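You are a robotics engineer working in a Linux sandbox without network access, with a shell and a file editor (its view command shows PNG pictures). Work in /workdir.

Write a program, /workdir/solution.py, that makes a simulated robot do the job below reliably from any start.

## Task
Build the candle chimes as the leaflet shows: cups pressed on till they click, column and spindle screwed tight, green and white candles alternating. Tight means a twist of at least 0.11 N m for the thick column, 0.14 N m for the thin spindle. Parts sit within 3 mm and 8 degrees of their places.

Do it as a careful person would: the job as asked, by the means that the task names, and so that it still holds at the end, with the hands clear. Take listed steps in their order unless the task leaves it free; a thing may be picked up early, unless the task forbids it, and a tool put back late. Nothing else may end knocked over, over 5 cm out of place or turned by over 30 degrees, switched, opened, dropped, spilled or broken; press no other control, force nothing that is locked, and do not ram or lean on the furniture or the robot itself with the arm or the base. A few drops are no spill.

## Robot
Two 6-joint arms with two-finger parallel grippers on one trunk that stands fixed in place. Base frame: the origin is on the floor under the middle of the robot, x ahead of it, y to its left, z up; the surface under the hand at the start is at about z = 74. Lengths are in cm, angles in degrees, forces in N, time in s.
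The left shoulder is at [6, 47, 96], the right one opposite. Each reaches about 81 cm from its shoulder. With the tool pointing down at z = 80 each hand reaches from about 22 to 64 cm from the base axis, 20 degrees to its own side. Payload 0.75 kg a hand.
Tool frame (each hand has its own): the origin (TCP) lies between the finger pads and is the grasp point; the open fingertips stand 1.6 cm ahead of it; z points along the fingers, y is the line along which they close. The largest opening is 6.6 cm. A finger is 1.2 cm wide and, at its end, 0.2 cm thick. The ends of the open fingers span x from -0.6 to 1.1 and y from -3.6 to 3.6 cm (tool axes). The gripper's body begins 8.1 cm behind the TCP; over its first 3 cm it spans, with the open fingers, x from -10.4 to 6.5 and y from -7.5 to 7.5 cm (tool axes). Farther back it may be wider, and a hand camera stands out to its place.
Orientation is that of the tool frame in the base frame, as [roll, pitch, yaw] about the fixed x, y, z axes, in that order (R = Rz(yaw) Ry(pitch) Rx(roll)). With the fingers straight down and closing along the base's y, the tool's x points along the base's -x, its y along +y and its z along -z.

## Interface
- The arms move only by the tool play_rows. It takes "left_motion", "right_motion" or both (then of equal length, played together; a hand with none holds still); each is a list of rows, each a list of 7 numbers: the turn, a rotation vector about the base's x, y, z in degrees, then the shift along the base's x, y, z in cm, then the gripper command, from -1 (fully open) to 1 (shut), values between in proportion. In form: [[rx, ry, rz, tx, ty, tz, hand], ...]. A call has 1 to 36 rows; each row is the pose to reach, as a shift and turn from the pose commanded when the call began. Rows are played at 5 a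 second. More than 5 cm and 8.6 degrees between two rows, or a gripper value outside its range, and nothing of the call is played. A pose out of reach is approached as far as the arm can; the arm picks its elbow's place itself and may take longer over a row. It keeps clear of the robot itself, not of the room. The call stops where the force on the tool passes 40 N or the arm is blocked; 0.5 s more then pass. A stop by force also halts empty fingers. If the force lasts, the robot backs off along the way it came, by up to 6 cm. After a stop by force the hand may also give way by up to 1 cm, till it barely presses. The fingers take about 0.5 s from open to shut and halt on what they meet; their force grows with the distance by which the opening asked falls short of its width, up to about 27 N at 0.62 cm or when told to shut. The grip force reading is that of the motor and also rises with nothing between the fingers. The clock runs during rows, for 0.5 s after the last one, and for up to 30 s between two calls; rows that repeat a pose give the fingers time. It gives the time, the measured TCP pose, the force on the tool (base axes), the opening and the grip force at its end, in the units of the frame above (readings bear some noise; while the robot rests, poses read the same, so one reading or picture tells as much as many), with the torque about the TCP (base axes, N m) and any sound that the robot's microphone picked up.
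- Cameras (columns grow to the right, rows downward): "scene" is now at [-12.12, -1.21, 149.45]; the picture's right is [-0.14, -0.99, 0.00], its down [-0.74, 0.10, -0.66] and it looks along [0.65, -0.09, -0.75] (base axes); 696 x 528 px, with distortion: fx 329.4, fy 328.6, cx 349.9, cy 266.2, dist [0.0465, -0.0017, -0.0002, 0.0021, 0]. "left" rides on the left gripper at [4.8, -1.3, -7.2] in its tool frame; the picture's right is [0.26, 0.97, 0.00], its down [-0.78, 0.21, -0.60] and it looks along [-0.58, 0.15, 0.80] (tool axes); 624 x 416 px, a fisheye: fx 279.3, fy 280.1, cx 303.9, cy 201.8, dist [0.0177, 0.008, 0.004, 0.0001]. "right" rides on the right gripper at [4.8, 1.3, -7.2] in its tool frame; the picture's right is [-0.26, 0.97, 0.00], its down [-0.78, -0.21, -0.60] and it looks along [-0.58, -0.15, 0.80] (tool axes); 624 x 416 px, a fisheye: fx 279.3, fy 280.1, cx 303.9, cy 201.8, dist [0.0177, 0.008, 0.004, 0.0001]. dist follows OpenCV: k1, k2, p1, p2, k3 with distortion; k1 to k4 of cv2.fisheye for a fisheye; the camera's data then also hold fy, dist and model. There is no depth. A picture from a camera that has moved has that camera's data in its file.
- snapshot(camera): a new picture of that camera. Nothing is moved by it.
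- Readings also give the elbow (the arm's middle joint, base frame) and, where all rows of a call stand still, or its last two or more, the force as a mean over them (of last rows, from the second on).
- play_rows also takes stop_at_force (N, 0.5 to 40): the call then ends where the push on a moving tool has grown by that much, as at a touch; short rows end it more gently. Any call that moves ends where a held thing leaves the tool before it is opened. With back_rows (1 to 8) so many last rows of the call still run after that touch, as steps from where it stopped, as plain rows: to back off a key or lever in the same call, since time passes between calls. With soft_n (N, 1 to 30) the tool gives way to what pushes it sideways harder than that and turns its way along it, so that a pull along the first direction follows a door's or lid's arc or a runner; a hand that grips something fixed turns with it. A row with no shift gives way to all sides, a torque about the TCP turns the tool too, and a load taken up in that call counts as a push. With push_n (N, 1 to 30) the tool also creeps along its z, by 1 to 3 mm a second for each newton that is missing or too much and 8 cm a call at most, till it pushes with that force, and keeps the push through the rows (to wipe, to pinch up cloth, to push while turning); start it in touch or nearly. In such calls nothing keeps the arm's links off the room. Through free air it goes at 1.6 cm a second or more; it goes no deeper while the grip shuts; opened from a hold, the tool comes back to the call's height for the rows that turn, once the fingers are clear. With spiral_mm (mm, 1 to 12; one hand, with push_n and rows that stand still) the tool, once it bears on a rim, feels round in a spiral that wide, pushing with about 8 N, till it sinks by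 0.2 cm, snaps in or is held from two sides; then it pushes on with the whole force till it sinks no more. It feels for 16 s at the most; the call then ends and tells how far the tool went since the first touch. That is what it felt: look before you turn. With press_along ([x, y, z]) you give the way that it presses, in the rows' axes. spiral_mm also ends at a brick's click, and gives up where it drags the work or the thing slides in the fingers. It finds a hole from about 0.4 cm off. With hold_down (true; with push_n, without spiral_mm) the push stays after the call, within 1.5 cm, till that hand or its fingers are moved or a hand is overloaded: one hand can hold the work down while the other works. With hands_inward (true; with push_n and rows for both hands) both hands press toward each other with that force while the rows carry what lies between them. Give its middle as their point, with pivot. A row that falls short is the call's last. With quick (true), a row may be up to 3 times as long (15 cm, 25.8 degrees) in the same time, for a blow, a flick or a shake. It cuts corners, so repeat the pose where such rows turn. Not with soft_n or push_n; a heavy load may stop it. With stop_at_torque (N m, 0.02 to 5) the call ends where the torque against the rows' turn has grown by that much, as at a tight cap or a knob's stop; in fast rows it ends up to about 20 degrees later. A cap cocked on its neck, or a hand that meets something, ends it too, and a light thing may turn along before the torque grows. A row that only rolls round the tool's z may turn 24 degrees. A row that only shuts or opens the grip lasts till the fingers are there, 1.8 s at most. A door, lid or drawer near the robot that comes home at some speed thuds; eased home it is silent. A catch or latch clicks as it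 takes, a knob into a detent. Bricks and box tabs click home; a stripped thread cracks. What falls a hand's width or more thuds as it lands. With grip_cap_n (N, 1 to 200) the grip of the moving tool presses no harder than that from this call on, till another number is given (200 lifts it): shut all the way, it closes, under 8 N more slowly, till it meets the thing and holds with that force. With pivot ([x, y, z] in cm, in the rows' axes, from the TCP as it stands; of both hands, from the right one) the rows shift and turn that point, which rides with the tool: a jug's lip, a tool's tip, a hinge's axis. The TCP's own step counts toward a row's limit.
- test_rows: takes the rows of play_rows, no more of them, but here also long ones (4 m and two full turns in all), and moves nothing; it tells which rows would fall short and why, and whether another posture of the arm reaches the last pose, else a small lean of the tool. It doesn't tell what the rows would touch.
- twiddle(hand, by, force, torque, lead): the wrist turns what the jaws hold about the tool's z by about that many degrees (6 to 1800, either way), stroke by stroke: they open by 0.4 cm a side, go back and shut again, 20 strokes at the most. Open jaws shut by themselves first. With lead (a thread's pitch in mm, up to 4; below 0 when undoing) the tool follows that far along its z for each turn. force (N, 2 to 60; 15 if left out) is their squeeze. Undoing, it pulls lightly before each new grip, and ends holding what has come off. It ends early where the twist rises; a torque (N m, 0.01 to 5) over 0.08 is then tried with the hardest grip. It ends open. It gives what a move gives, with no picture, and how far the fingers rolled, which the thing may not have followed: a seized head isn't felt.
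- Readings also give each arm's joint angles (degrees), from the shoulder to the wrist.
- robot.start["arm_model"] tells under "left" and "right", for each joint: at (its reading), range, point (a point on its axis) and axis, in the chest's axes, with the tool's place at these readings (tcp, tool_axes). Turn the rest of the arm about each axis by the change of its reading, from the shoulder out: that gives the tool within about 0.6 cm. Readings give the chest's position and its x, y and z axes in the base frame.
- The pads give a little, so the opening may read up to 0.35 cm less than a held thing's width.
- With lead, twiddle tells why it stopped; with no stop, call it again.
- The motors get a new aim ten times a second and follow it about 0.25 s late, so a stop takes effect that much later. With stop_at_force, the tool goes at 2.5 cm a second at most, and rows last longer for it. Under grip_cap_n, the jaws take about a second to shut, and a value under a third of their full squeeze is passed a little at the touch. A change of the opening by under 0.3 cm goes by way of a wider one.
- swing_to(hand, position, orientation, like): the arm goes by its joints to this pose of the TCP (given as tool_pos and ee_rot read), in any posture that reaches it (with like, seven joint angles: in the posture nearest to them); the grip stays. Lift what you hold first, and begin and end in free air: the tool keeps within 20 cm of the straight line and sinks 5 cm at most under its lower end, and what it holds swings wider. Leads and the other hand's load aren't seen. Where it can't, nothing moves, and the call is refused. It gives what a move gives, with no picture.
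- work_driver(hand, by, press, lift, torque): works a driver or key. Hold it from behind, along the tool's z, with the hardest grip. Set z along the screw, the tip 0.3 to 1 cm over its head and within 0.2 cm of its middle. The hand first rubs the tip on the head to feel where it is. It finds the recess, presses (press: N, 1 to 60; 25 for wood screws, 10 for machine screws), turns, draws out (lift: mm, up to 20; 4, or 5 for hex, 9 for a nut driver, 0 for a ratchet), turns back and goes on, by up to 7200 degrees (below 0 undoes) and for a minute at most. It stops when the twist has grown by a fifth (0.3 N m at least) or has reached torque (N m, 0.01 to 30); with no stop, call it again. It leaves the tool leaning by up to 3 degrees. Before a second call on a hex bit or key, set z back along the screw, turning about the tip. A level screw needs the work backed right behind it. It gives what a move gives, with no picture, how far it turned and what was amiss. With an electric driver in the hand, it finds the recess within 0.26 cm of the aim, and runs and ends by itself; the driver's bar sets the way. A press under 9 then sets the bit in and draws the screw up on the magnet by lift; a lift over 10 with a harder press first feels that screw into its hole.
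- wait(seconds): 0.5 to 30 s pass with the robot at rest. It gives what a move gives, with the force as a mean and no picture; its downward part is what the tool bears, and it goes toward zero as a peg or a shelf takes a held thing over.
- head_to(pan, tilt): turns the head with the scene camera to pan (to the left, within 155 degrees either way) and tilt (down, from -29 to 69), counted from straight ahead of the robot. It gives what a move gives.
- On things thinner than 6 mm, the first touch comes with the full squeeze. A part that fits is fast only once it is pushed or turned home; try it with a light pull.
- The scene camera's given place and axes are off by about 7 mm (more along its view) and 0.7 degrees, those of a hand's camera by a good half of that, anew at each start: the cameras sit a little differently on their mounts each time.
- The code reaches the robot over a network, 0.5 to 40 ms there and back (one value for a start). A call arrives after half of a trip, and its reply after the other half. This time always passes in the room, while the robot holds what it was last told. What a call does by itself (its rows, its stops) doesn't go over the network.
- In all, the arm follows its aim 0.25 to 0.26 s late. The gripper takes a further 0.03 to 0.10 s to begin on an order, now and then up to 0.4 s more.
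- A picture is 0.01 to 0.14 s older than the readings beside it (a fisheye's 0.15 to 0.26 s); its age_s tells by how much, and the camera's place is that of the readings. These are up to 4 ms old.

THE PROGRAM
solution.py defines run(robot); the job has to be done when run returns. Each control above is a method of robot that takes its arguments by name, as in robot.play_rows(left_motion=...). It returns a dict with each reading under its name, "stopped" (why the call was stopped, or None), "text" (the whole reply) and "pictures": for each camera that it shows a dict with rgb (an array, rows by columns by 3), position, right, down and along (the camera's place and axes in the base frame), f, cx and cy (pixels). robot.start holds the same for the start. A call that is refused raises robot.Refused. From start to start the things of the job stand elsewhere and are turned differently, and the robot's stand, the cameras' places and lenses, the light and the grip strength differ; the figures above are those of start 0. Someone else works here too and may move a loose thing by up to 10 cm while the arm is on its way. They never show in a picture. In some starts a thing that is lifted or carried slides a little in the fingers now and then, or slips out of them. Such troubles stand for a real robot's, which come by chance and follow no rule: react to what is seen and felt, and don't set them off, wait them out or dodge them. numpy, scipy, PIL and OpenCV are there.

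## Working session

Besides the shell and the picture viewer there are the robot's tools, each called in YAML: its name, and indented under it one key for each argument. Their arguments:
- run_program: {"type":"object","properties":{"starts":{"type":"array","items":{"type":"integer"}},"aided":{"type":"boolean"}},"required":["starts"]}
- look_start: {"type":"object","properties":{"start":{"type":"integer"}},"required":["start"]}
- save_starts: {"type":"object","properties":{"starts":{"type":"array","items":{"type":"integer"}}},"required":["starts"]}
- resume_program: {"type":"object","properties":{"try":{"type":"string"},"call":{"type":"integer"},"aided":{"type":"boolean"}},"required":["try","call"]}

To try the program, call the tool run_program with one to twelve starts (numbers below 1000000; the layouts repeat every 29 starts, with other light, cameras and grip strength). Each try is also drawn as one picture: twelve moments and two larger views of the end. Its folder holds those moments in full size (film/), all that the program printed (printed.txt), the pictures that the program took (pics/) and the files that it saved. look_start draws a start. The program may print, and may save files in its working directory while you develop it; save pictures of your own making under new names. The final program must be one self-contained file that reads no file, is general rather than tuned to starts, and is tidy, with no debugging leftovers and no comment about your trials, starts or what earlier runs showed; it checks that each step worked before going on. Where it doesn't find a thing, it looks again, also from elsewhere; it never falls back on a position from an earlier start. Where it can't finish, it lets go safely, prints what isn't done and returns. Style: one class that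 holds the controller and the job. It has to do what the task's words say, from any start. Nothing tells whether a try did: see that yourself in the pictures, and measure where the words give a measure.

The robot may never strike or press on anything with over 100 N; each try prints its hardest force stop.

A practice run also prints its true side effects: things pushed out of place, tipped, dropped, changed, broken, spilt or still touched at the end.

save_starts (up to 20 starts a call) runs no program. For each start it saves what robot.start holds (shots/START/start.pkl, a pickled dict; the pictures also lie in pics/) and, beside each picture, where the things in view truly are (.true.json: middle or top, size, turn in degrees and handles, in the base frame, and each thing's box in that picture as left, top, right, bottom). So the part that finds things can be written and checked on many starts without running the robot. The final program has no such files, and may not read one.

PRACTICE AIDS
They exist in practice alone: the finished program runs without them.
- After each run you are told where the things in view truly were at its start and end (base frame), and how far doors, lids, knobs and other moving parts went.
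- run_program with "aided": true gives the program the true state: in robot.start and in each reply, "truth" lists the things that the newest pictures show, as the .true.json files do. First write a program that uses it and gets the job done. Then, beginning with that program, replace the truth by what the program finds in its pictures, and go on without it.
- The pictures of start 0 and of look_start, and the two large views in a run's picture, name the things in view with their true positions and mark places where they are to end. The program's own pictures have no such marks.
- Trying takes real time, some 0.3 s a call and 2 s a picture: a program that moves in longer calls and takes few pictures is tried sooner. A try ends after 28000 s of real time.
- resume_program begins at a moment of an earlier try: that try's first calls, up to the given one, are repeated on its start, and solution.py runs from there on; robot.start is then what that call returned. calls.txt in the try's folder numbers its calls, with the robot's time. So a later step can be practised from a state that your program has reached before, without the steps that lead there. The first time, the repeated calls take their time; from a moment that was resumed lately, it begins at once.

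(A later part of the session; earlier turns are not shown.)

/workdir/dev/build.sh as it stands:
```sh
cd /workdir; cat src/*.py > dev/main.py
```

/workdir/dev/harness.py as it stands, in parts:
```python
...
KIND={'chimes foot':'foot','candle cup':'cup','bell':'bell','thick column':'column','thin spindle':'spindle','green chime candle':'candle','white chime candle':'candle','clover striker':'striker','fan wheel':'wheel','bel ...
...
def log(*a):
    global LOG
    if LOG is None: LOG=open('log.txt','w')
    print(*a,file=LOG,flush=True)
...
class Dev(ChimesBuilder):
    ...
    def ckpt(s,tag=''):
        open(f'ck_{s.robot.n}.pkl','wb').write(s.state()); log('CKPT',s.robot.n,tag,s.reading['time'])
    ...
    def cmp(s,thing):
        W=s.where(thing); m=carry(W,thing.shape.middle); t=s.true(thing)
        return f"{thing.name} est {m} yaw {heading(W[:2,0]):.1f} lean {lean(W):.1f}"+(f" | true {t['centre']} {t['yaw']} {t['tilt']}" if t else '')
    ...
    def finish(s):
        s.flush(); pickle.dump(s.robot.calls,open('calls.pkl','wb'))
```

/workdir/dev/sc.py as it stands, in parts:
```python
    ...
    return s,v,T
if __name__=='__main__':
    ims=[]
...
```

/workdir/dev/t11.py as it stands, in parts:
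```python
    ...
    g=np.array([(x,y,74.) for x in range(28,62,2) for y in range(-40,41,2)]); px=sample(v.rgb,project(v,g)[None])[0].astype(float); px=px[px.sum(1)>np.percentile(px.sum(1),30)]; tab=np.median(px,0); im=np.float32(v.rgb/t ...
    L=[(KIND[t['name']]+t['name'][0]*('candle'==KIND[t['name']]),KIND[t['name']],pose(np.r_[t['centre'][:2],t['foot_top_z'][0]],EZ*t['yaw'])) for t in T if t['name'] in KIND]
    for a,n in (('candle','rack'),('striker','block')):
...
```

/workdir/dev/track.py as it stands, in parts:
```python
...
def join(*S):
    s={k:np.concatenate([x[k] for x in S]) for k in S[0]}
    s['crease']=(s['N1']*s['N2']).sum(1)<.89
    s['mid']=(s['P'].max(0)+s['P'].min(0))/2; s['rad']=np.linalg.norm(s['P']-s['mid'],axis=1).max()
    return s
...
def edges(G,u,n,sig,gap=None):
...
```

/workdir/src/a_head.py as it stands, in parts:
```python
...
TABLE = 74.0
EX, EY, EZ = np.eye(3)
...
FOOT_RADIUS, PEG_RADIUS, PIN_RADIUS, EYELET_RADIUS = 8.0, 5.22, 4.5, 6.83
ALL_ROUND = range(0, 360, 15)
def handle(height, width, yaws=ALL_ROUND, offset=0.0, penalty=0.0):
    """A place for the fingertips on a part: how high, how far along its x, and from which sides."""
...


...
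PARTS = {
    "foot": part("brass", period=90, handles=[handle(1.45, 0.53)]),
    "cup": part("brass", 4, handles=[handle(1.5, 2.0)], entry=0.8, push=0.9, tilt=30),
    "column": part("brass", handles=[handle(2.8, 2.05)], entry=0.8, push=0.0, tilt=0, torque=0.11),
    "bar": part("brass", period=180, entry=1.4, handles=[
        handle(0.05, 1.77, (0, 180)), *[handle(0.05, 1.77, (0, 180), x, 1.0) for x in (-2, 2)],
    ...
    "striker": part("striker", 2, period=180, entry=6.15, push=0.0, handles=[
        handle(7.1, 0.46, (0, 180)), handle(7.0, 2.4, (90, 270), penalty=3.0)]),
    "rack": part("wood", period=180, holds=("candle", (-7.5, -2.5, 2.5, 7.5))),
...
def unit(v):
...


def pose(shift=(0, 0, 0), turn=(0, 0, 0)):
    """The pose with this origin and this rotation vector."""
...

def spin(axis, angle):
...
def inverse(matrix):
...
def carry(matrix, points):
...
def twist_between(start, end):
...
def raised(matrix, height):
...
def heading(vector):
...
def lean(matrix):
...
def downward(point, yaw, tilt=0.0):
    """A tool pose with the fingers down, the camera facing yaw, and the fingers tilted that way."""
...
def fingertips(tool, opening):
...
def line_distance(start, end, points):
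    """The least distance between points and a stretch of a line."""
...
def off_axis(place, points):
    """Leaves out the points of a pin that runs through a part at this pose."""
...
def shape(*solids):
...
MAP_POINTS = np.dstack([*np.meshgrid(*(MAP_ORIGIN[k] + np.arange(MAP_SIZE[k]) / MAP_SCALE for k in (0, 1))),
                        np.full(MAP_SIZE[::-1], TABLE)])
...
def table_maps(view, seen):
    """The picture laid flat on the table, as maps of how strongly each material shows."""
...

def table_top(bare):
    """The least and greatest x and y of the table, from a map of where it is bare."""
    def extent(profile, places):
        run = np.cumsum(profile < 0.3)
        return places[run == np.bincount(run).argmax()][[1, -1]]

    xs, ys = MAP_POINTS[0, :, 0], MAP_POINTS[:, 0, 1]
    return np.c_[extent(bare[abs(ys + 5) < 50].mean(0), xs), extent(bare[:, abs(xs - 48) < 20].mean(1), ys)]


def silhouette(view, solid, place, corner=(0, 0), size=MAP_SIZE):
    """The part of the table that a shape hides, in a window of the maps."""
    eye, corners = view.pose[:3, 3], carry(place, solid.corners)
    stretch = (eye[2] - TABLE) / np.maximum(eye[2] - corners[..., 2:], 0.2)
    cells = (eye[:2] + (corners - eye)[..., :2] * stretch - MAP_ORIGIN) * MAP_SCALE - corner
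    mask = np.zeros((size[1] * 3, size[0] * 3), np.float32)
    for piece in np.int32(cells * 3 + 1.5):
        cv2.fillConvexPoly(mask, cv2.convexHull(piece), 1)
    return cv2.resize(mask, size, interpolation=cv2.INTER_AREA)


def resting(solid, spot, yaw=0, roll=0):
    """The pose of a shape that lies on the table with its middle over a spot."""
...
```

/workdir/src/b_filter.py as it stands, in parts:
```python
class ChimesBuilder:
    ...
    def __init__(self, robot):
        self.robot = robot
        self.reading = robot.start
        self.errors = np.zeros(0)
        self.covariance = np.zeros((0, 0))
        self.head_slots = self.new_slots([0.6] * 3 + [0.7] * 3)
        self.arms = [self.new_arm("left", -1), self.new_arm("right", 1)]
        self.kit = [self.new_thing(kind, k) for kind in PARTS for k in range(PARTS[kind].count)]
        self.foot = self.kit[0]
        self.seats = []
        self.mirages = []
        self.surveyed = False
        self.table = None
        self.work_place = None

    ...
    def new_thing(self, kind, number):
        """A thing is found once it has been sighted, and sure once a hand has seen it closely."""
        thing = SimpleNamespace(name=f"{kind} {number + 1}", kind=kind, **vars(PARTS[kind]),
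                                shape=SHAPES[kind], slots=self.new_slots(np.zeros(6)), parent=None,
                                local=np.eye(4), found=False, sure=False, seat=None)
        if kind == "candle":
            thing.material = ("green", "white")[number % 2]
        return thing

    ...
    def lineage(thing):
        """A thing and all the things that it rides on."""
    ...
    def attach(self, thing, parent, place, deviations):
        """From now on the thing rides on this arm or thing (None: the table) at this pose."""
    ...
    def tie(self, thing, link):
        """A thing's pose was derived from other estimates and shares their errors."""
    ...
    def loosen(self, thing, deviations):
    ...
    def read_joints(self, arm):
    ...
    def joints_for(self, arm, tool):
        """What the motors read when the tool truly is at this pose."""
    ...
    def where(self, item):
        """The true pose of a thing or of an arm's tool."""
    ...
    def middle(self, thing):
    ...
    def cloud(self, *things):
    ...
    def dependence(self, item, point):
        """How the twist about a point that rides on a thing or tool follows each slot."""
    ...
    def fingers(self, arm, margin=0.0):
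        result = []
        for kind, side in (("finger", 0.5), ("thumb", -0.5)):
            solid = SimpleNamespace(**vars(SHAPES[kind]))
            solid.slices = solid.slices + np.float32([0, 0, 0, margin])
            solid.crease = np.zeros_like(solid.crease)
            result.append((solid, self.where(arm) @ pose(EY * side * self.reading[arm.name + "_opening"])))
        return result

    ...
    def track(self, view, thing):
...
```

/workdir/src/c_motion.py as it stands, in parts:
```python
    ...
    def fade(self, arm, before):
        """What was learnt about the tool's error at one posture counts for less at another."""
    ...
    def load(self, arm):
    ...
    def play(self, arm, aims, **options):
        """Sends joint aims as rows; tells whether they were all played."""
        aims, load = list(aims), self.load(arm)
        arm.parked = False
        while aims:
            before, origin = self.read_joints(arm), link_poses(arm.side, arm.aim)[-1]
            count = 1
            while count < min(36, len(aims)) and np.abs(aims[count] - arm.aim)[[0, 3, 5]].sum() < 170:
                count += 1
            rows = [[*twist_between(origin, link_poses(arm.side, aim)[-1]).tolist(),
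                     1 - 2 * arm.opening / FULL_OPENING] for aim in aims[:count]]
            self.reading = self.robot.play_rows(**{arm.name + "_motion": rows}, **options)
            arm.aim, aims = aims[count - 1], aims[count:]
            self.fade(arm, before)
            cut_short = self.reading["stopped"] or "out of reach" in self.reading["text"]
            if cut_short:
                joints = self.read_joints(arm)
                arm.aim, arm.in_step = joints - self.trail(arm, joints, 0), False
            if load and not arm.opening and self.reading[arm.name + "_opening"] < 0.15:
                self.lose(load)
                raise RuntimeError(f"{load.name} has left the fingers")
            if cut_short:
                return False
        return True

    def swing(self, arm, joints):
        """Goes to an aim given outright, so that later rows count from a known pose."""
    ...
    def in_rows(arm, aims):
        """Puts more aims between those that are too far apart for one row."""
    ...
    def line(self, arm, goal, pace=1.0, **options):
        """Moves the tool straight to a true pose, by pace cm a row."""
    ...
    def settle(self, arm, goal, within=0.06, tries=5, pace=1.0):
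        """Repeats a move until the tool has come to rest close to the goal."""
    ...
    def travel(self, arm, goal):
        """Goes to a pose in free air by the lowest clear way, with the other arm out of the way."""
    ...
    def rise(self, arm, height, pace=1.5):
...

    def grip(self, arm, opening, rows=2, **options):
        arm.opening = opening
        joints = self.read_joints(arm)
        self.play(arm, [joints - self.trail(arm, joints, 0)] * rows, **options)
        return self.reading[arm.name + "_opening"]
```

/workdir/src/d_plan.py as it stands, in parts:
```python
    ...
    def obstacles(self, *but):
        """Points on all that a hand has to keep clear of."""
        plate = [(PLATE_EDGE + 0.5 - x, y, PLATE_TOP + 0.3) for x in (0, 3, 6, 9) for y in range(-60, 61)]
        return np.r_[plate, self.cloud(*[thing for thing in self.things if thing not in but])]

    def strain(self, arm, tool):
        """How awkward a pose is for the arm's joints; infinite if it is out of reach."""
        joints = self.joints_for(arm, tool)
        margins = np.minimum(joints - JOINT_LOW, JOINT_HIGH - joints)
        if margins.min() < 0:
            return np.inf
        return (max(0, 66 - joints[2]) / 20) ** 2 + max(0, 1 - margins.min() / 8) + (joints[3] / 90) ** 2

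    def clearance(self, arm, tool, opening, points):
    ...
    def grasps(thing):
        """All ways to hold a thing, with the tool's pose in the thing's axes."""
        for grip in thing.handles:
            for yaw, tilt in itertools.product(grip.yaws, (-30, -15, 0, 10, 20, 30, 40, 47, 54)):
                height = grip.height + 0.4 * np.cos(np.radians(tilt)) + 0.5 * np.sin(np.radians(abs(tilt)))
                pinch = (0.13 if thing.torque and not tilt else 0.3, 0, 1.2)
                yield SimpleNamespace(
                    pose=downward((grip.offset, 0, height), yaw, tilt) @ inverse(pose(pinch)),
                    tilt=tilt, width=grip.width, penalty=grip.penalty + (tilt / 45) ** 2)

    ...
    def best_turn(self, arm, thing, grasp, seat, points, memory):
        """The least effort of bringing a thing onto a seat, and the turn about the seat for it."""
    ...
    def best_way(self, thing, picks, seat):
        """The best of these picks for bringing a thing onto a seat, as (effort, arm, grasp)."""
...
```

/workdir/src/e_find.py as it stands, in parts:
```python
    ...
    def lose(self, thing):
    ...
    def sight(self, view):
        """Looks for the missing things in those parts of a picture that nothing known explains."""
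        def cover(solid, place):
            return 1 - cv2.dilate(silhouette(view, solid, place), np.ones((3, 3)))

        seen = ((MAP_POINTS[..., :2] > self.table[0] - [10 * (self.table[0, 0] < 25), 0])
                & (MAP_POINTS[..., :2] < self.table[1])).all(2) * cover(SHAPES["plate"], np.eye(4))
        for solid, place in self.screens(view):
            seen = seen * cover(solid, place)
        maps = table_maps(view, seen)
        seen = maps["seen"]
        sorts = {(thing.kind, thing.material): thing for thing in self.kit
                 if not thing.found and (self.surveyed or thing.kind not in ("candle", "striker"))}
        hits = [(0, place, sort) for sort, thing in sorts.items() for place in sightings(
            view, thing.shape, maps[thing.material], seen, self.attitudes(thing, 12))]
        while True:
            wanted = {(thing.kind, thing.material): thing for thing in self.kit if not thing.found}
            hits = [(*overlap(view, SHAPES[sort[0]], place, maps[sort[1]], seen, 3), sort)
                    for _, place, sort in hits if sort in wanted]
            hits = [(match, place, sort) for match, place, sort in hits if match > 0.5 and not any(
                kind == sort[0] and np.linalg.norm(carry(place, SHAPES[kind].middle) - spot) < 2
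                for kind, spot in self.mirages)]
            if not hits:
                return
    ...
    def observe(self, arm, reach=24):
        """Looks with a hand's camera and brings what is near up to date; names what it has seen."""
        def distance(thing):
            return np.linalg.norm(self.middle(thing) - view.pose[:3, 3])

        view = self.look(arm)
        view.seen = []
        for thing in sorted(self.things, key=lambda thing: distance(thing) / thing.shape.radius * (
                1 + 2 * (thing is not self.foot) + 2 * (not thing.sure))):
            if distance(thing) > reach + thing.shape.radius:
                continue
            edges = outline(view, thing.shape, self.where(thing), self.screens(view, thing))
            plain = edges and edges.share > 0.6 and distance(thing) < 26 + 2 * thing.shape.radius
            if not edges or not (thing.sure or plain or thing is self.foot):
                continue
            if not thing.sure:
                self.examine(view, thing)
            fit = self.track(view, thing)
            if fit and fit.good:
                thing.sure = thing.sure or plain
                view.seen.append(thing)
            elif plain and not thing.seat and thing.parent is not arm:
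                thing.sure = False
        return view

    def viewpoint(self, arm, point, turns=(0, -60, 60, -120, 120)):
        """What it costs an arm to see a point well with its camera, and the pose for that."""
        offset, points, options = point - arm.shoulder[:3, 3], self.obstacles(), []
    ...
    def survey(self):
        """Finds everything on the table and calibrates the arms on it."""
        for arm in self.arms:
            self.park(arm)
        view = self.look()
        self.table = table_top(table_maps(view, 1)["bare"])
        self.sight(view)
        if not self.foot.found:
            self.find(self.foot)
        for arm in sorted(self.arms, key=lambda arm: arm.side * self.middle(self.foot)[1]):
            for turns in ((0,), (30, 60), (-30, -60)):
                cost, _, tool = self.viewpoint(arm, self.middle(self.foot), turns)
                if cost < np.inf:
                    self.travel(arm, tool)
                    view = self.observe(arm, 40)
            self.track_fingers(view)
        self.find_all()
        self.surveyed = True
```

View /workdir/m.png

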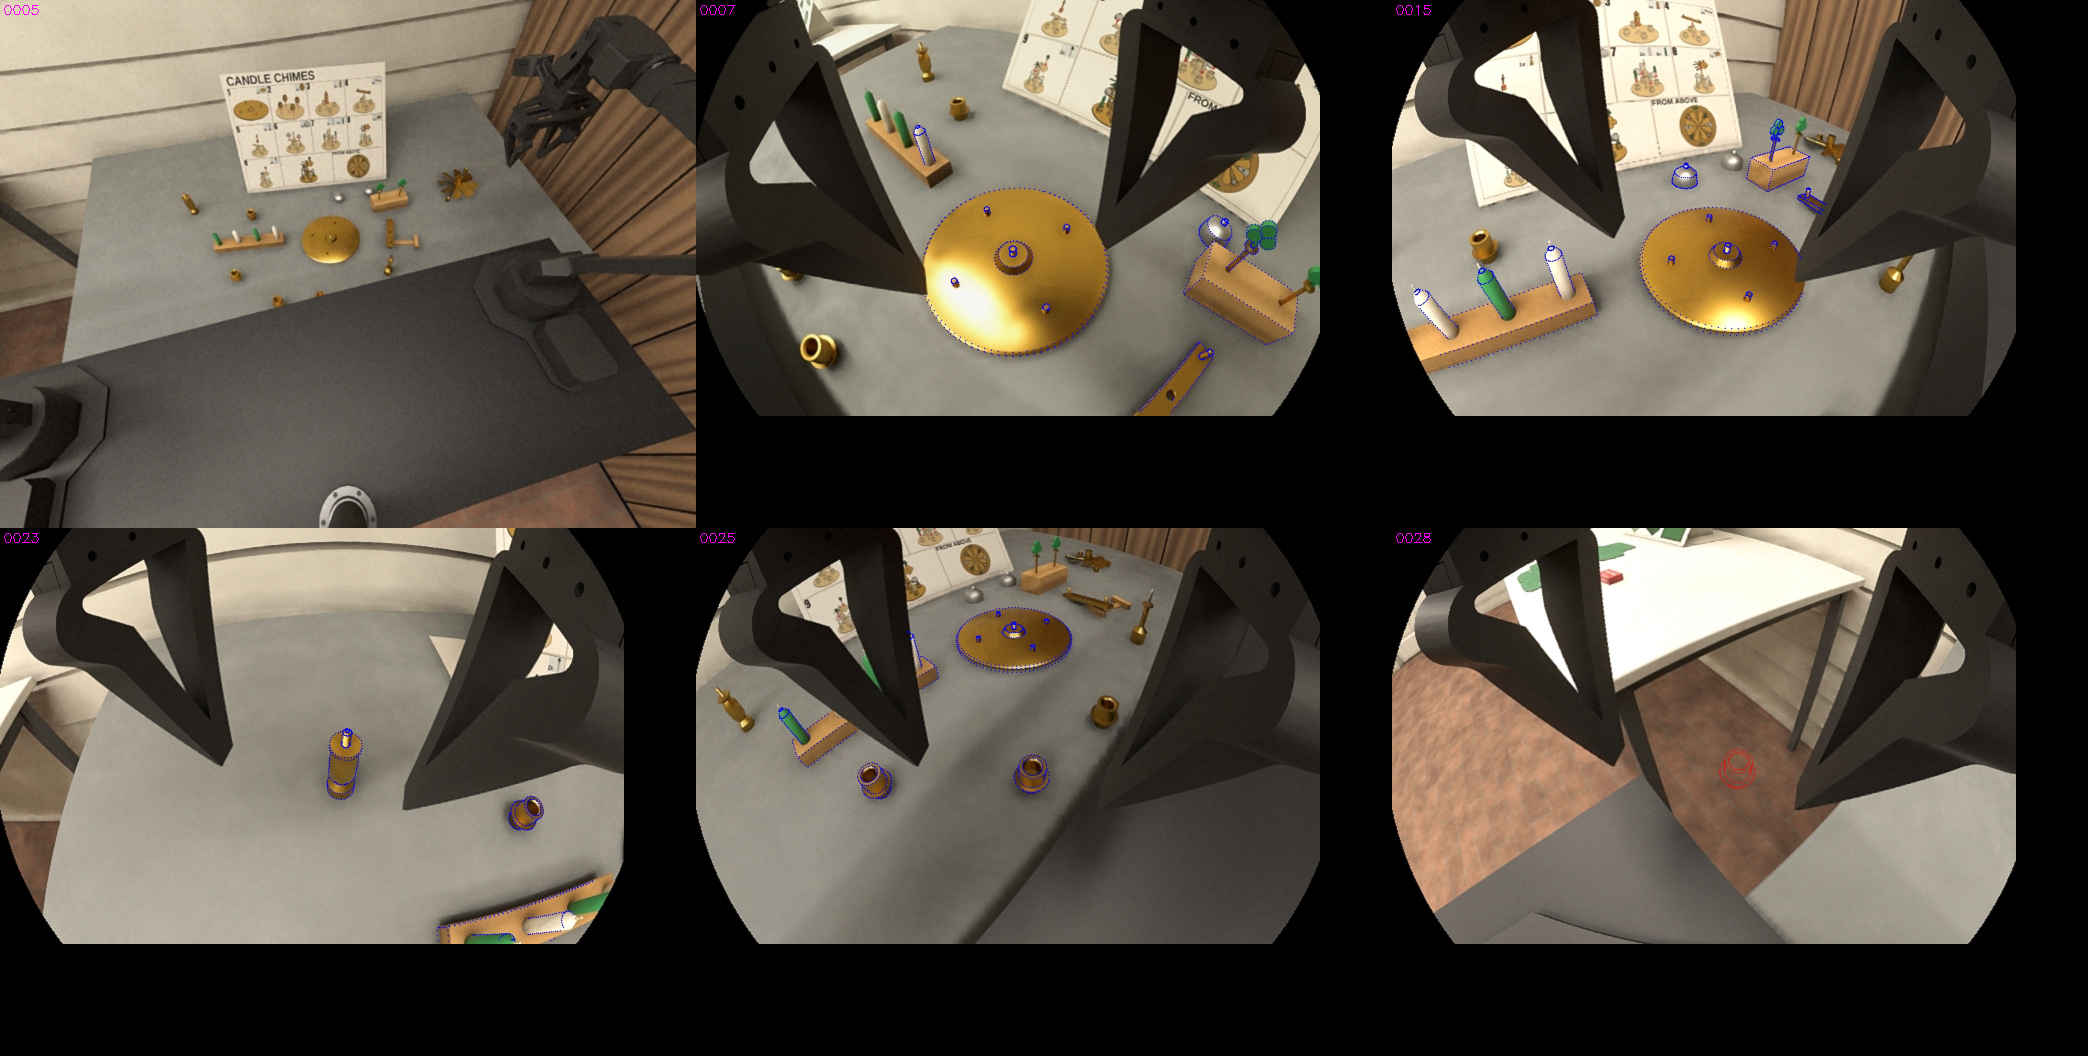

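```bash
cd /workdir; python - <<'E'
p='src/a_head.py'; s=open(p).read()
a=s.index('def table_top('); b=s.index('def silhouette(')
s=s[:a]+'''def table_top(bare):
    """The least and greatest x and y of the table, from a map of where it is bare."""
    def extent(profile, places):
        return places[np.convolve(profile > 0.5, np.ones(17), "same") > 16][[0, -1]] + [-1, 1]

    xs, ys = MAP_POINTS[0, :, 0], MAP_POINTS[:, 0, 1]
    depth = extent(bare[abs(ys + 5) < 50].mean(0) * (xs > 22), xs)
    return np.c_[depth, extent(bare[:, abs(xs - depth[0] - 4) < 3].mean(1), ys)]


'''+s[b:]
open(p,'w').write(s)

p='src/d_plan.py'; s=open(p).read()
s=s.replace("if margins.min() < 0:","if margins.min() < 0 or np.linalg.norm((tool - arm.shoulder)[:2, 3]) < 15:")
s=s.replace('''        return np.r_[plate, self.cloud(''','''        bases = [carry(arm.shoulder @ spin(EZ, yaw), [6, 0, z]) for arm in self.arms
                 for yaw in range(-90, 91, 30) for z in range(-10, 7, 2)]
        return np.r_[plate, bases, self.cloud(''')
s+='''
    def table_seats(self, thing, arms, next_arm):
        """The best free places on the table where these arms may leave a thing for the next."""
        things = [item for item in self.things if item is not thing]
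        points, radius = self.cloud(*things)[:, :2], thing.shape.bounds[1, 0]
        foot, options = self.where(self.foot)[:3, 3], []
        for x, y in itertools.product(np.arange(max(27, self.table[0, 0] + 2 + radius), 50, 2), range(-44, 41, 2)):
            spot = np.array([x, y, TABLE])
            gap = min(np.linalg.norm(points - spot[:2], axis=1).min(),
                      line_distance(foot, self.work_place, spot[None]) - FOOT_RADIUS - 0.5) - radius
            if gap > 2:
                first = min(self.span(arm, spot) for arm in arms)
                penalty = ((max(0, first - 56) / 7) ** 2 + (max(0, 6 - gap) / 3) ** 2
                           + (max(0, self.span(next_arm, spot) - 48 - thing.tilt / 6) / 4) ** 2
                           + np.linalg.norm(spot - self.middle(thing)) / 40)
                options.append((penalty, self.new_seat(thing.kind, None, pose(spot))))
        return sorted(options, key=lambda option: option[0])[:12:3]

    @staticmethod
    def span(arm, point):
        return np.linalg.norm(point[:2] - arm.shoulder[:2, 3])

    def in_the_way(self, spot):
        """The things that the foot would meet if it slid to a spot."""
        start = self.where(self.foot)[:2, 3]
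        start = start + 2.5 * unit(spot[:2] - start)
        return [thing for thing in self.things if thing is not self.foot and thing.parent is None
                and line_distance(start, spot[:2], self.cloud(thing)[:, :2]) < FOOT_RADIUS + (1.5 if thing.entry else 0.7)]

    def choose_work_place(self):
        """Where both arms reach the foot best, without too much clearing of its way there."""
        def cost(spot, blocking):
            left, right = (self.span(arm, spot) for arm in self.arms)
            return ((max(0, min(left, right) - 52.5) / 1.6) ** 2 + (max(0, left - 52) / 3.5) ** 2
                    + (max(0, right - 54) / 4.5) ** 2 + sum(0.7 if thing.entry else np.inf for thing in blocking))

        here = self.where(self.foot)[:3, 3]
        nearest = max(30.5, self.table[0, 0] + FOOT_RADIUS - 0.5)
        spots = [np.array([x, y, TABLE]) for x in np.arange(nearest, 48, 1.5) for y in np.arange(-18, 19, 1.5)]
        options = [(cost(spot, self.in_the_way(spot)) + 0.8 + np.linalg.norm(spot - here) / 40, spot) for spot in spots]
        return min([(cost(here, []) + max(0, 29 - here[0]), here)] + options, key=lambda option: option[0])[1]
'''
open(p,'w').write(s)

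p='src/e_find.py'; s=open(p).read()
s=s.replace('''                thing.sure = False
        return view
''','''                thing.sure = False
        if not self.surveyed:
            self.sight(view)
        return view
''')
s=s.replace('''        seen = ((MAP_POINTS''','''        sorts = {(thing.kind, thing.material): thing for thing in self.kit
                 if not thing.found and (self.surveyed or thing.kind not in ("candle", "striker"))}
        if not sorts:
            return
        seen = ((MAP_POINTS''')
s=s.replace('''        seen = maps["seen"]
        sorts = {(thing.kind, thing.material): thing for thing in self.kit
                 if not thing.found and (self.surveyed or thing.kind not in ("candle", "striker"))}
''','''        seen = maps["seen"]
''')
s=s.replace("        self.surveyed = True\n","        self.surveyed = True\n        return True\n")
open(p,'w').write(s)

p='src/c_motion.py'; s=open(p).read()
s=s.replace('''            self.fade(arm, before)
            cut_short''','''            self.fade(arm, before)
            self.clicks += "snap" in str(self.reading.get("heard"))
            cut_short''')
s=s.replace('''    def grip(self''','''    def roll(self, arm, angle, **options):
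        """Turns the last joint alone; a greater angle is clockwise from above."""
        aim = np.r_[arm.aim[:5], angle * arm.side]
        return self.play(arm, self.in_rows(arm, [aim]), **options)

    def grip(self''')
open(p,'w').write(s)
p='src/b_filter.py'; s=open(p).read()
s=s.replace("        self.seats = []\n","        self.clicks = 0\n").replace("sure=False, seat=None)","sure=False, seat=None, relays=0)")
open(p,'w').write(s)
E
cat > src/f_job.py <<'E'

    # ---- Handling parts ----

    @staticmethod
    def new_seat(kind, parent, local, turns=None):
        """A place for a part on another part or on the table, with a penalty for each turn about it."""
        return SimpleNamespace(kind=kind, parent=parent, local=local, turns=turns or dict.fromkeys(ALL_ROUND, 0),
                               entry=PARTS[kind].entry if parent else 0, tilt=PARTS[kind].tilt if parent else 55)

    def offset(self, thing, seat):
        """A thing's pose in the axes of a seat."""
        return inverse(self.where(seat.parent) @ seat.local) @ self.where(thing)

    def headroom(self, thing, tool):
        """How far a tool has to rise for its fingertips to be above a thing."""
        return self.cloud(thing)[:, 2].max() + 0.2 - fingertips(tool, 3)[:, 2].min()

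    def unsettle(self, thing, amount):
        """A thing may have moved by about so many cm, in the ways that are open to it."""
        yaw = 10 * (thing.period > 0)
        if thing.parent in self.arms:
            ways = [12, 12, yaw, 1, 0.5, 1]
        elif thing.seat:
            ways = [5, 5, 3 * yaw, 0.2, 0.2, 0.3]
        elif lean(self.where(thing)) > 4 or thing.parent:
            ways = [6, 6, 10, 1, 1, 0.3]
        else:
            ways = [0, 0, yaw, 1, 1, 0]
        self.loosen(thing, np.multiply(ways, amount))

    def confirm(self, arm, *things):
        """Looks, and makes sure that these things are where they should be, or close by."""
        view = self.observe(arm)
        for thing in things:
            if thing not in view.seen:
                self.unsettle(thing, 0.7)
                fit = self.track(view, thing)
                if fit and not fit.good and fit.edges.share > 0.25:
                    if thing.parent is not arm:
                        self.lose(thing)
                    raise RuntimeError(f"{thing.name} is not where it was")
                thing.sure = True

    def take(self, arm, thing, grasp):
        """Shuts the fingers on a thing."""
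        def goal(lift):
            return raised(self.where(thing) @ grasp.pose, lift)

        planned = goal(0)
        arm.opening = grasp.width + 1.6
        self.travel(arm, goal(self.headroom(thing, planned) + 2.5))
        self.unsettle(thing, 0.15)
        self.confirm(arm, thing)
        if np.linalg.norm(twist_between(planned, goal(0)) / [8, 8, 8, 1, 1, 1]) > 1.2:
            raise RuntimeError(f"{thing.name} has shifted")
        self.settle(arm, goal(self.headroom(thing, planned) + 1), 0.25)
        self.line(arm, goal(0.8), 1.5, rest=1)
        self.unsettle(thing, 0.03)
        self.confirm(arm, thing)
        self.settle(arm, goal(0), 0.1, pace=0.4)
        width = self.grip(arm, 0)
        if abs(width - grasp.width) > min(0.5, 0.55 * grasp.width):
            self.grip(arm, grasp.width + 1.6)
            self.unsettle(thing, 0.7)
            thing.sure = False
            raise RuntimeError(f"the fingers have missed {thing.name}")
        self.attach(thing, arm, self.where(thing), np.zeros(6))
        self.unsettle(thing, 0.15)

    def pick(self, arm, thing, grasp):
        """Takes a thing, draws it out of its holder and measures how it sits in the fingers."""
        depth = thing.parent.shape.bounds[1, 2] if thing.parent else 1
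        self.take(arm, thing, grasp)
        self.rise(arm, depth + 1.5, 0.8)
        self.confirm(arm, thing)

    def let_go(self, arm, thing, parent, place):
        """Takes the push off a thing and opens the fingers as far as there is room."""
        width, tool = self.grip(arm, 0, 1), self.where(arm)
        points = off_axis(place, self.obstacles(thing))
        points = points[points[:, 2] > fingertips(tool, width)[:, 2].min() + 0.1]
        self.attach(thing, parent, place, np.zeros(6))
        self.grip(arm, width + (1.6 if self.clearance(arm, tool, width + 1.6, points) > 0.6 else 0.9))

    def lower(self, arm, thing, seat):
        """Brings a held thing down onto a seat; False if this grip does not allow that."""
        def goal(lift):
            return raised(self.where(seat.parent) @ seat.local @ spin(EZ, turn) @ inverse(thing.local), lift)

        def look(amount):
            self.unsettle(thing, amount)
            for item in self.lineage(seat.parent):
                self.unsettle(item, amount / 3)
            self.confirm(arm, thing, *list(self.lineage(seat.parent))[:1])
            return self.offset(thing, seat)[:3, 3]

        grasp = SimpleNamespace(pose=inverse(thing.local), width=self.reading[arm.name + "_opening"])
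        effort, turn = self.best_turn(arm, thing, grasp, seat, self.obstacles(thing), {})
        screwed = thing.torque and seat.parent
        if effort == np.inf or screwed and lean(thing.local) < 175:
            return False
        if screwed:
            turn += arm.side * self.joints_for(arm, goal(0))[5] + 155
        self.travel(arm, goal(seat.entry + 2))
        look(0.15)
        if seat.parent is None:
            self.line(arm, goal(-0.15), 0.4, free=False)
            return True
        for _ in range(4):
            self.settle(arm, goal(seat.entry + 0.6), 0.15)
            look(0.03)
            self.settle(arm, goal(seat.entry + 0.3), 0.08)
            clicks = self.clicks
            self.line(arm, goal(seat.entry - 1.2 if seat.entry > 2 else -thing.push), 0.3, free=False)
            miss = look(0.08)
            if seat.entry > 2 and np.hypot(*miss[:2]) < 0.35 and miss[2] < seat.entry - 0.6:
                self.line(arm, goal(-thing.push), 0.5, free=False)
                miss = look(0.08)
            for more in (0.5, 0.9):
                short = self.clicks == clicks if thing.kind == "cup" else miss[2] > 0.25
                if short and not screwed and miss[2] < seat.entry - 0.3:
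                    self.line(arm, goal(-thing.push - more), 0.3, free=False)
                    miss = look(0.08)
            if screwed:
                home = np.hypot(*miss[:2]) < 0.17 and miss[2] < seat.entry + 0.1
            else:
                home = self.clicks > clicks or np.hypot(*miss[:2]) < 0.4 and miss[2] < (
                    0.08 if thing.kind == "cup" else 0.45)
            if home:
                return True
            self.rise(arm, seat.entry + 1 - miss[2], 0.6)
            look(0.15)
        raise RuntimeError(f"{thing.name} does not go onto its seat")

    def screw(self, arm, thing, seat):
        """Runs a part down its thread, stroke by stroke, and then twists it tight."""
        grasp, snug = next(grasp for grasp in self.grasps(thing) if not grasp.tilt), False
        height = self.offset(thing, seat)[2, 3]
        for _ in range(16):
            self.attach(thing, seat.parent, raised(self.where(seat.parent) @ seat.local, height), np.zeros(6))
            thing.seat = seat
            self.roll(arm, 163, stop_at_torque=thing.torque + 0.06 if snug else 0.09)
            stopped = "torque" in str(self.reading["stopped"])
            if stopped and snug:
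                return
            snug = stopped
            self.let_go(arm, thing, seat.parent, raised(self.where(thing), -min(0.09, height)))
            if not arm.in_step:
                self.swing(arm, self.read_joints(arm))
            self.roll(arm, -163)
            self.loosen(thing, [0.5, 0.5, 0, 0.02, 0.02, 0.06])
            for item in self.things:
                self.unsettle(item, 0.3 * (item is self.foot) + 0.1 * (item.kind == "bar" and bool(item.seat)))
            self.confirm(arm, self.foot, thing)
            height, yaw = self.offset(thing, seat)[2, 3], heading(-self.where(arm)[:2, 0])
            point = self.where(thing)[:3, 3] + EZ * grasp.pose[2, 3]
            self.settle(arm, downward(point, yaw) @ pose(-EX * (0.27 if snug else 0.13)), 0.09, 4)
            if abs(self.grip(arm, 0) - grasp.width) > 0.4:
                break
        raise LookupError(f"{thing.name} does not come tight")

    def leave(self, arm, thing, seat):
        """Lets go of a thing on its seat, draws back and tells whether it sits well."""
        local = self.offset(thing, seat)
        shift = local[:3, 3] * (0 if seat.parent else [1, 1, 0])
        place = self.where(seat.parent) @ seat.local @ pose(shift, EZ * heading(local[:2, 0]) * (thing.period > 0))
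        self.let_go(arm, thing, seat.parent, place)
        if seat.parent:
            thing.seat = seat
            self.loosen(thing, [1.5, 1.5, 5 * (thing.period > 0), 0.06, 0.06, 0.15])
        else:
            self.tie(thing, self.dependence(arm, place[:3, 3]) * np.c_[[0, 0, thing.period > 0, 1, 1, 0]])
            self.unsettle(thing, 0.2)
        for item in self.lineage(seat.parent):
            self.unsettle(item, 0.25 if thing.torque else 0.05)
        self.rise(arm, self.headroom(thing, self.where(arm)) + 1.5, 1.2)
        self.confirm(arm, thing)
        return self.sits_well(thing)

    def sits_well(self, thing):
        if not thing.seat or thing not in self.things:
            return False
        local = self.offset(thing, thing.seat)
        return np.linalg.norm(carry(local, EZ * thing.shape.middle[2]) - EZ * thing.shape.middle[2]) < 0.3 and lean(local) < 8

    def put_down(self, arm, thing):
        """Leaves a held thing on a free part of the table."""
        for _, seat in self.table_seats(thing, [arm], arm):
            if self.lower(arm, thing, seat):
                self.leave(arm, thing, seat)
                return
        raise LookupError(f"there is no place to put {thing.name} down")

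    def shift(self, thing, picks, next_arm):
        """Moves a thing to a free part of the table; tells whether there was a way to."""
        arms = [arm for effort, arm, _ in picks if effort < picks[0][0] + 1]
        ways = [(*self.best_way(thing, picks, seat), penalty, seat)
                for penalty, seat in self.table_seats(thing, arms, next_arm)]
        effort, arm, grasp, _, seat = min(ways, key=lambda way: way[0] + way[3], default=[np.inf] * 5)
        if effort == np.inf:
            return False
        self.pick(arm, thing, grasp)
        if self.lower(arm, thing, seat):
            self.leave(arm, thing, seat)
        else:
            self.put_down(arm, thing)
        return True

    # ---- The steps of the leaflet ----

    def place_foot(self):
        """One move toward having the foot where both arms can work on it; True once it is there."""
        foot = self.foot
        self.find_all()
        self.work_place = self.choose_work_place()
        way = self.work_place - self.where(foot)[:3, 3]
        if np.linalg.norm(way) < 1.5 or foot.relays > 2:
            return True
        for thing in self.in_the_way(self.work_place):
            picks = self.picks(thing)
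            screwing = min(self.arms, key=lambda arm: self.span(arm, self.work_place))
            if picks and self.shift(thing, picks, screwing if thing.torque else picks[0][1]):
                return False
        points = self.obstacles(foot)
        options = [(effort + sum(self.effort(arm, pose(way * share) @ self.where(foot) @ grasp.pose, 2, 3, points)
                                 for share in np.linspace(0.2, 1, 5)) / 3, arm, grasp)
                   for effort, arm, grasp in self.picks(foot)]
        effort, arm, grasp = min(options, key=lambda option: option[0], default=[np.inf] * 3)
        if effort == np.inf:
            return True
        self.slide(arm, grasp, way)
        return False

    def slide(self, arm, grasp, way):
        """Draws the foot over the table by its stud."""
        foot = self.foot
        self.take(arm, foot, grasp)
        goal = pose(way + 0.8 * unit(way) - 0.2 * EZ) @ self.where(arm)
        self.line(arm, goal, 0.8, free=False)
        foot.relays += 1
        self.let_go(arm, foot, None, resting(foot.shape, self.middle(foot), heading(self.where(foot)[:2, 0])))
        self.unsettle(foot, 0.5)
        foot.sure = False
        self.rise(arm, 7)
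        self.observe(arm)

    def fill(self, seat, material):
        """One move toward having a part on a seat; gives the part once it sits there."""
        arm = next((arm for arm in self.arms if self.load(arm)), None)
        if arm:
            thing = self.load(arm)
        else:
            self.find_all()
            thing = min((thing for thing in self.things if thing.kind == seat.kind and not thing.seat
                         and material in (None, thing.material)),
                        key=lambda thing: (-thing.relays, np.linalg.norm(self.middle(thing) - self.work_place)))
            picks = self.picks(thing)
            if not picks:
                raise LookupError(f"no hand can get at {thing.name}")
            effort, arm, grasp = self.best_way(thing, picks, seat)
            if effort > picks[0][0] + 3 and thing.kind != "striker":
                any_grasp = [(grasp.penalty, arm, grasp) for grasp in self.grasps(thing) for arm in self.arms]
                least, next_arm, _ = self.best_way(thing, any_grasp, seat)
                detour = 3 + 5 * thing.relays + 4 * (thing.kind == "candle")
                if effort > picks[0][0] + least + detour and self.shift(thing, picks, next_arm):
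                    thing.relays += 1
                    return None
            if effort == np.inf:
                raise LookupError(f"no hand can bring {thing.name} to its seat")
            self.pick(arm, thing, grasp)
        if not self.lower(arm, thing, seat):
            self.put_down(arm, thing)
            return None
        if thing.torque:
            self.screw(arm, thing, seat)
        if not self.leave(arm, thing, seat) and not thing.torque and thing.kind != "cup":
            self.attach(thing, None, self.where(thing), [2, 2, 2, 0.1, 0.1, 0.1])
            thing.seat = None
            raise RuntimeError(f"{thing.name} does not sit well")
        return thing

    def persist(self, step, *arguments):
        """Repeats a step until it is done, drawing back after each mishap."""
        for _ in range(12):
            try:
                if result := step(*arguments):
                    return result
            except RuntimeError as mishap:
                print(f"Trying again: {mishap}.")
                for arm in self.arms:
                    if not arm.parked:
                        self.rise(arm, 3)
        raise LookupError("too many mishaps")

    def mount(self, kind, parent, shift, turns=None, material=None):
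        return self.persist(self.fill, self.new_seat(kind, parent, pose(shift), turns), material)

    def build(self):
        foot = self.foot
        crosswise = {turn: 3 * (turn % 180 != 90) for turn in ALL_ROUND}
        self.persist(self.survey)
        self.persist(self.place_foot)
        cups = [self.mount("cup", foot, carry(spin(EZ, angle), [PEG_RADIUS, 0, 0.8])) for angle in range(45, 360, 90)]
        column = self.mount("column", foot, EZ * 1.4)
        # The bar lies between the cups, in the direction that leaves most room for the candles.
        toward = heading(carry(inverse(self.where(column)), self.arms[0].shoulder[:3, 3]))
        bar = self.mount("bar", column, EZ * 6.2,
                         {turn: 3 * np.sin(np.radians(turn - toward)) ** 2 for turn in range(0, 360, 90)})
        spindle = self.mount("spindle", column, EZ * 6.8)
        for x in (-PIN_RADIUS, PIN_RADIUS):
            self.mount("bell", bar, (x, 0, 0.6))
        for cup in cups:
            angle = heading(carry(inverse(self.where(bar)), self.middle(cup)))
            self.mount("candle", cup, EZ * 1.3, material="green" if angle % 180 < 90 else "white")
        wheel = self.mount("wheel", spindle, EZ * 6.4, {turn + heading(bar.local[:2, 0]): penalty
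                                                        for turn, penalty in crosswise.items()})
        for x in (-EYELET_RADIUS, EYELET_RADIUS):
            self.mount("striker", wheel, (x, 0, -5.3), crosswise)
E
sh dev/build.sh
cat > dev/sym.py <<'E'
"""symbolic run of the planner over the layouts"""
from sc import *
from harness import KIND
import time,os
cv2.setNumThreads(1)
class Sym(ChimesBuilder):
    def survey(s): return True
    def find_all(s): pass
    def pick(s,arm,t,g):
        e=s.effort(arm,s.where(t)@g.pose,g.width+1.6,5,s.obstacles(t)); s.attach(t,arm,s.where(arm)@inverse(g.pose),np.zeros(6)); s.reading[arm.name+'_opening']=g.width
        s.o.append(f"{t.kind[:3]}{arm.name[0].upper()}{g.tilt}"+('p' if g.penalty>3 else '')+(f"[{e:.0f}]" if e>1.5 else ''))
    def lower(s,arm,t,seat):
        g=SimpleNamespace(pose=inverse(t.local),width=s.reading[arm.name+'_opening']); e,turn=s.best_turn(arm,t,g,seat,s.obstacles(t),{})
        s.attach(t,seat.parent,s.where(seat.parent)@seat.local@spin(EZ,turn*(t.period>0)),np.zeros(6)); t.seat=seat if seat.parent else None
        s.o[-1]+=('' if seat.parent else '>T')+(f"({e:.0f})" if e>1.5 else ''); return True
    def screw(s,*a): pass
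    def leave(s,*a): return True
    def slide(s,arm,g,way): s.foot.local=pose(way)@s.foot.local; s.foot.relays+=1; s.o.append(f"FOOT{arm.name[0].upper()}{g.tilt}>{s.foot.local[:2,3].round()}")
def setup(k):
    f=f'/workdir/dev/cache/{k}.pkl'
    s,v,T=start(k); s.__class__=Sym; s.o=[]
    if not os.path.exists(f):
        s.table=table_top(table_maps(v,1)['bare']); s.sight(v); pickle.dump((s.table,{t.kind:s.where(t) for t in s.things if t.kind in('rest','spindle','foot') and t.match>.7}),open(f,'wb'))
    s.table,D=pickle.load(open(f,'rb')); d=np.r_[T[0]['centre'][:2]-D.pop('foot')[:2,3],0]; s.table=s.table+d[:2]*(s.table[0,0]>25)
    for t in s.kit: t.found=False; t.parent=None
    def put(kind,P,mat=None):
        t=next(t for t in s.kit if t.kind==kind and not t.found and (kind!='candle' or t.material==mat)); t.found=t.sure=True; t.local=P; return t
    for t in T: put(KIND[t['name']],pose([*t['centre'][:2],t['foot_top_z'][0]+(t['tilt']>5)*.7],EZ*t['yaw']),t['name'][:5])
    for kind,P in D.items():
        if any(t.kind==kind and not t.found for t in s.kit): put(kind,pose(d)@P)
    if not next(t for t in s.kit if t.kind=='spindle').found: put('spindle',pose((60,-40,74))); s.o.append('nospindle')
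    for kk,n in (('candle','rack'),('striker','block')):
        m=[t for t in s.things if t.kind==kk]; p=m[0].local.copy(); p[:3,3]=np.r_[np.mean([t.local for t in m],0)[:2,3],74]; h=put(n,p)
        for t in m: s.attach(t,h,t.local,np.zeros(6))
    s.surveyed=True; return s
if __name__=='__main__':
  os.makedirs('/workdir/dev/cache',exist_ok=True)
  for k in map(int,sys.argv[1:]):
    s=setup(k); t0=time.time()
    try: s.build()
    except LookupError as e: s.o.append('FAIL '+str(e))
    print(k,'%.0fs'%(time.time()-t0),s.table.ravel().round()[[0,1,3]],' '.join(s.o),flush=True)
E
cd dev; export OMP_NUM_THREADS=1; (python sym.py 0 2 3 >/tmp/a &  python sym.py 19 25 7 > /tmp/b; wait); cat /tmp/a /tmp/b
```

```text
0 15s [ 24. -63.  62.] cupL0>T FOOTR0>[32.  2.] cupL10 cupL0 cupL47>T cupL0 cupL0 colL0 barR30p spiR0 belR0 belR20>T belL-15 canL20 canL-15 canL-15 canL20 wheR10 strR10 strR-30
2 17s [ 23. -76.  52.] cupR20>T FOOTR0>[31. -3.] cupL10 cupL-15 cupL-15 cupR10 colL40>T colR0 barR0 spiR0 belR0 belR0 canL20 canR20 canL-30 canL20 wheR0 strR0 strR-15
3 19s [ 27. -74.  51.] cupR0>T cupL0>T barL10>T FOOTR10>[34.  3.] cupL0 cupR0 cupL10 cupR30 colL0 barL0 spiR0 belR0 belR0>T belL10[2] canL20 canL20 canL20 canL20 wheR-15 strR-15p strR-30p
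19 13s [ 31. -66.  62.] cupL10>T FOOTR30>[38.  4.] cupL10 cupL10 cupL0 cupL-15 colL0 barR20 spiR47>T(2) spiL0 belR0>T belL20 belR10 canL-30 canL-15 canL-30 canL30 wheR20 strR30p(4) strR30p
25 25s [ 30. -66.  62.] nospindle colL0>T barR0>T FOOTR30>[38.  3.] cupL20 cupL0 cupL0 cupL-15 colL0 barR0>T barR20(2) spiR40[2]>T spiL0 belR0>T belL20[2] belR-15 canL0(2) canL-15 canL-15 canL0(5) wheR30 strR30p(3) strR30p(3)
7 14s [ 25. -56.  63.] FOOTL0>[32.  2.] cupL10 cupL0 cupL0 cupL0 colL0 barR30p[2] spiR0 belR30 belR30>T belL-15 canL20 canL20 canL-15 canL20 wheR10 strR-30 strR10
```

```bash
cd /workdir; python - <<'E'
p='src/a_head.py'; s=open(p).read()
s=s.replace("handle(7.0, 2.4, (90, 270), penalty=3.0)","handle(7.0, 2.4, (90, 270), penalty=9.0)")
open(p,'w').write(s)
p='src/d_plan.py'; s=open(p).read()
s=s.replace("penalty=grip.penalty + (tilt / 45) ** 2)","penalty=grip.penalty + (tilt / 45) ** 2 + 0.3 * (tilt < 0))")
open(p,'w').write(s)
p='src/f_job.py'; s=open(p).read()
s=s.replace("{turn: 3 * (turn % 180 != 90) for turn in ALL_ROUND}","{turn: 1.5 * abs(np.cos(np.radians(turn))) ** 0.3 for turn in ALL_ROUND}")
open(p,'w').write(s)
E
cat > dev/run.py <<'E'
from harness import *
import traceback
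class R(Dev):
    def note_(s,*a):
        log(s.robot.n,'##',*a,'t=%.0f'%s.reading['time'])
    def persist(s,step,*a):
        s.__dict__.setdefault('done',[]); k=s.k; s.k+=1
        if k<len(s.done): return s.done[k]
        r=super().persist(step,*a); s.done.append(r); s.ckpt(getattr(r,'name',step.__name__))
        s.brief.append('%d:%s'%(s.robot.n,getattr(r,'kind',step.__name__)[:4]))
        if s.k==s.stop: raise KeyboardInterrupt
        return r
    def sight(s,v):
        t0=time.process_time(); b=[t.name for t in s.things]; super().sight(v); new=[t for t in s.things if t.name not in b]
        if new or time.process_time()-t0>.2: s.note_('sight %.0fs'%(time.process_time()-t0),' '.join('%s:%.2f%s'%(t.kind,getattr(t,'match',0),s.middle(t)[:2].round()) for t in new))
    def lose(s,t): s.note_('lose',s.cmp(t)); print(s.robot.n,'lose',s.cmp(t)); super().lose(t)
    def take(s,arm,t,g):
        s.ckpt('take'); s.note_('take',arm.name,t.name,'tilt',g.tilt,'w',g.width,s.joints_for(arm,s.where(t)@g.pose)); super().take(arm,t,g); s.note_('taken',s.reading[arm.name+'_opening'],twist_between(inverse(g.pose),t.local)); s.g=g
    def pick(s,arm,t,g):
        super().pick(arm,t,g); s.note_('picked',s.reading[arm.name+'_opening'],twist_between(inverse(g.pose),t.local))
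    def lower(s,arm,t,seat):
        s.note_('lower',t.name,'on',seat.parent.name if seat.parent else seat.local[:2,3]); r=super().lower(arm,t,seat); s.note_('lowered',r,s.offset(t,seat)[:3,3],'F',s.reading[arm.name+'_force'],s.read_joints(arm)); return r
    def leave(s,arm,t,seat):
        r=super().leave(arm,t,seat); s.note_('left',r,s.offset(t,seat)[:3,3],s.cmp(t)); return r
    def roll(s,arm,a,**k):
        r=super().roll(arm,a,**k)
        if k: s.note_('roll',k,r,'q6 %.0f'%s.read_joints(arm)[5],s.reading[arm.name+'_ft_torque'],s.reading[arm.name+'_opening'])
        return r
    def settle(s,arm,goal,*a,**k):
        n=s.robot.n; super().settle(arm,goal,*a,**k); log(s.robot.n,'  settle',s.robot.n-n,twist_between(s.where(arm),goal))
def go(robot,ck=None,stop=None):
    s=R(robot,ck); s.k=0; s.stop=stop; s.brief=[]; s.robot.loud=False
    try: s.build()
    except KeyboardInterrupt: pass
    except Exception: print(s.robot.n,''.join(traceback.format_exc().splitlines(True)[-7:]))
    finally: print(' '.join(s.brief),'cpu %.0f'%time.process_time()); s.finish()
E
sh dev/build.sh; cat > solution.py <<'E'
import sys; sys.path.insert(0,'/workdir/dev')
from run import go
def run(robot): go(robot)
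E
```

```text
(no output)
```

run_program:
  starts: [2]
  aided: true

```text
start 2: the program ran to its end; ended at 960 s after 504 calls; force stops 0; side effects: none; picture: runs/031_start2/film.png
truly, at the start (base frame, cm): chimes foot middle [38.1, -11.7, 75.1], turned 110.0 degrees; green chime candle middle [43.5, 17.1, 77.6], turned -98.0 degrees; white chime candle middle [42.8, 12.2, 77.6], turned -98.0 degrees; green chime candle middle [42.1, 7.2, 77.6], turned -98.0 degrees; white chime candle middle [41.5, 2.3, 77.6], turned -98.0 degrees; bell bar middle [35.0, -27.6, 76.0], turned -20.0 degrees; bell middle [51.6, -17.6, 75.3], turned -87.0 degrees; bell middle [51.6, -27.0, 75.3], turned 103.0 degrees; fan wheel middle [46.9, -53.2, 75.7], turned 133.0 degrees; clover striker middle [45.6, -27.9, 79.0], turned -91.0 degrees; clover striker middle [45.4, -33.9, 79.0], turned -91.0 degrees; candle cup middle [33.0, 14.3, 75.4], turned -130.0 degrees; candle cup middle [22.9, 5.3, 75.4], turned -133.0 degrees; candle cup middle [21.2, -4.8, 75.4], turned -110.0 degrees; candle cup middle [51.5, 7.9, 75.4], turned -64.0 degrees; thick column middle [58.1, 23.5, 77.8], turned 0.0 degrees
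truly, at the end (base frame, cm): chimes foot middle [31.7, -4.3, 75.1], turned 97.0 degrees; green chime candle middle [43.5, 17.1, 77.6], turned -98.0 degrees; white chime candle middle [42.8, 12.2, 77.6], turned -98.0 degrees; green chime candle middle [42.1, 7.2, 77.6], turned -98.0 degrees; white chime candle middle [41.5, 2.3, 77.6], turned -98.0 degrees; bell bar middle [31.7, -4.3, 82.5], turned 70.0 degrees; bell middle [46.9, -9.7, 75.3], turned -28.0 degrees; bell middle [51.6, -27.0, 75.3], turned 103.0 degrees; fan wheel middle [46.9, -53.2, 75.7], turned 133.0 degrees; clover striker middle [45.6, -27.9, 79.0], turned -91.0 degrees; clover striker middle [45.4, -33.9, 79.0], turned -91.0 degrees; candle cup middle [34.9, -0.1, 76.2], turned -57.0 degrees; candle cup middle [27.5, -1.1, 76.2], turned -167.0 degrees; candle cup middle [35.8, -7.5, 76.3], turned 74.0 degrees; candle cup middle [28.5, -8.4, 76.2], turned -104.0 degrees; thick column middle [31.7, -4.3, 79.2], turned -47.0 degrees
151 lose cup 4 est [52.01  7.6  77.81] yaw -0.3 lean 0.2 | true [51.5, 7.9, 75.4] -72.0 0
Trying again: cup 4 has left the fingers.
443 lose bar 1 est [32.15 -4.35 82.37] yaw -81.5 lean 1.1 | true [31.7, -4.3, 82.5] 70.0 0
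Trying again: bar 1 is not where it was.
456 lose bar 1 est [33.4  -6.24 82.37] yaw -75.3 lean 1.1 | true [31.7, -4.3, 82.5] 70.0 0
Trying again: bar 1 is not where it was.
472 lose bar 1 est [36.29  5.11 75.18] yaw -100.0 lean 118.0 | true [31.7, -4.3, 82.5] 70.0 0
482 lose bar 1 est [42.27 -5.55 75.16] yaw 72.0 lean 118.0 | true [31.7, -4.3, 82.5] 70.0 0
504     r=super().persist(step,*a); s.done.append(r); s.ckpt(getattr(r,'name',step.__name__))
  File "/workdir/dev/main.py", line 1554, in persist
    if result := step(*arguments):
                 ~~~~^^^^^^^^^^^^
  File "/workdir/dev/main.py", line 1537, in fill
    raise LookupError(f"no hand can bring {thing.name} to its seat")
LookupError: no hand can bring bell 2 to its seat

29:surv 89:plac 114:cup 141:cup 177:cup 210:cup 301:colu 327:bar 426:spin cpu 128
```

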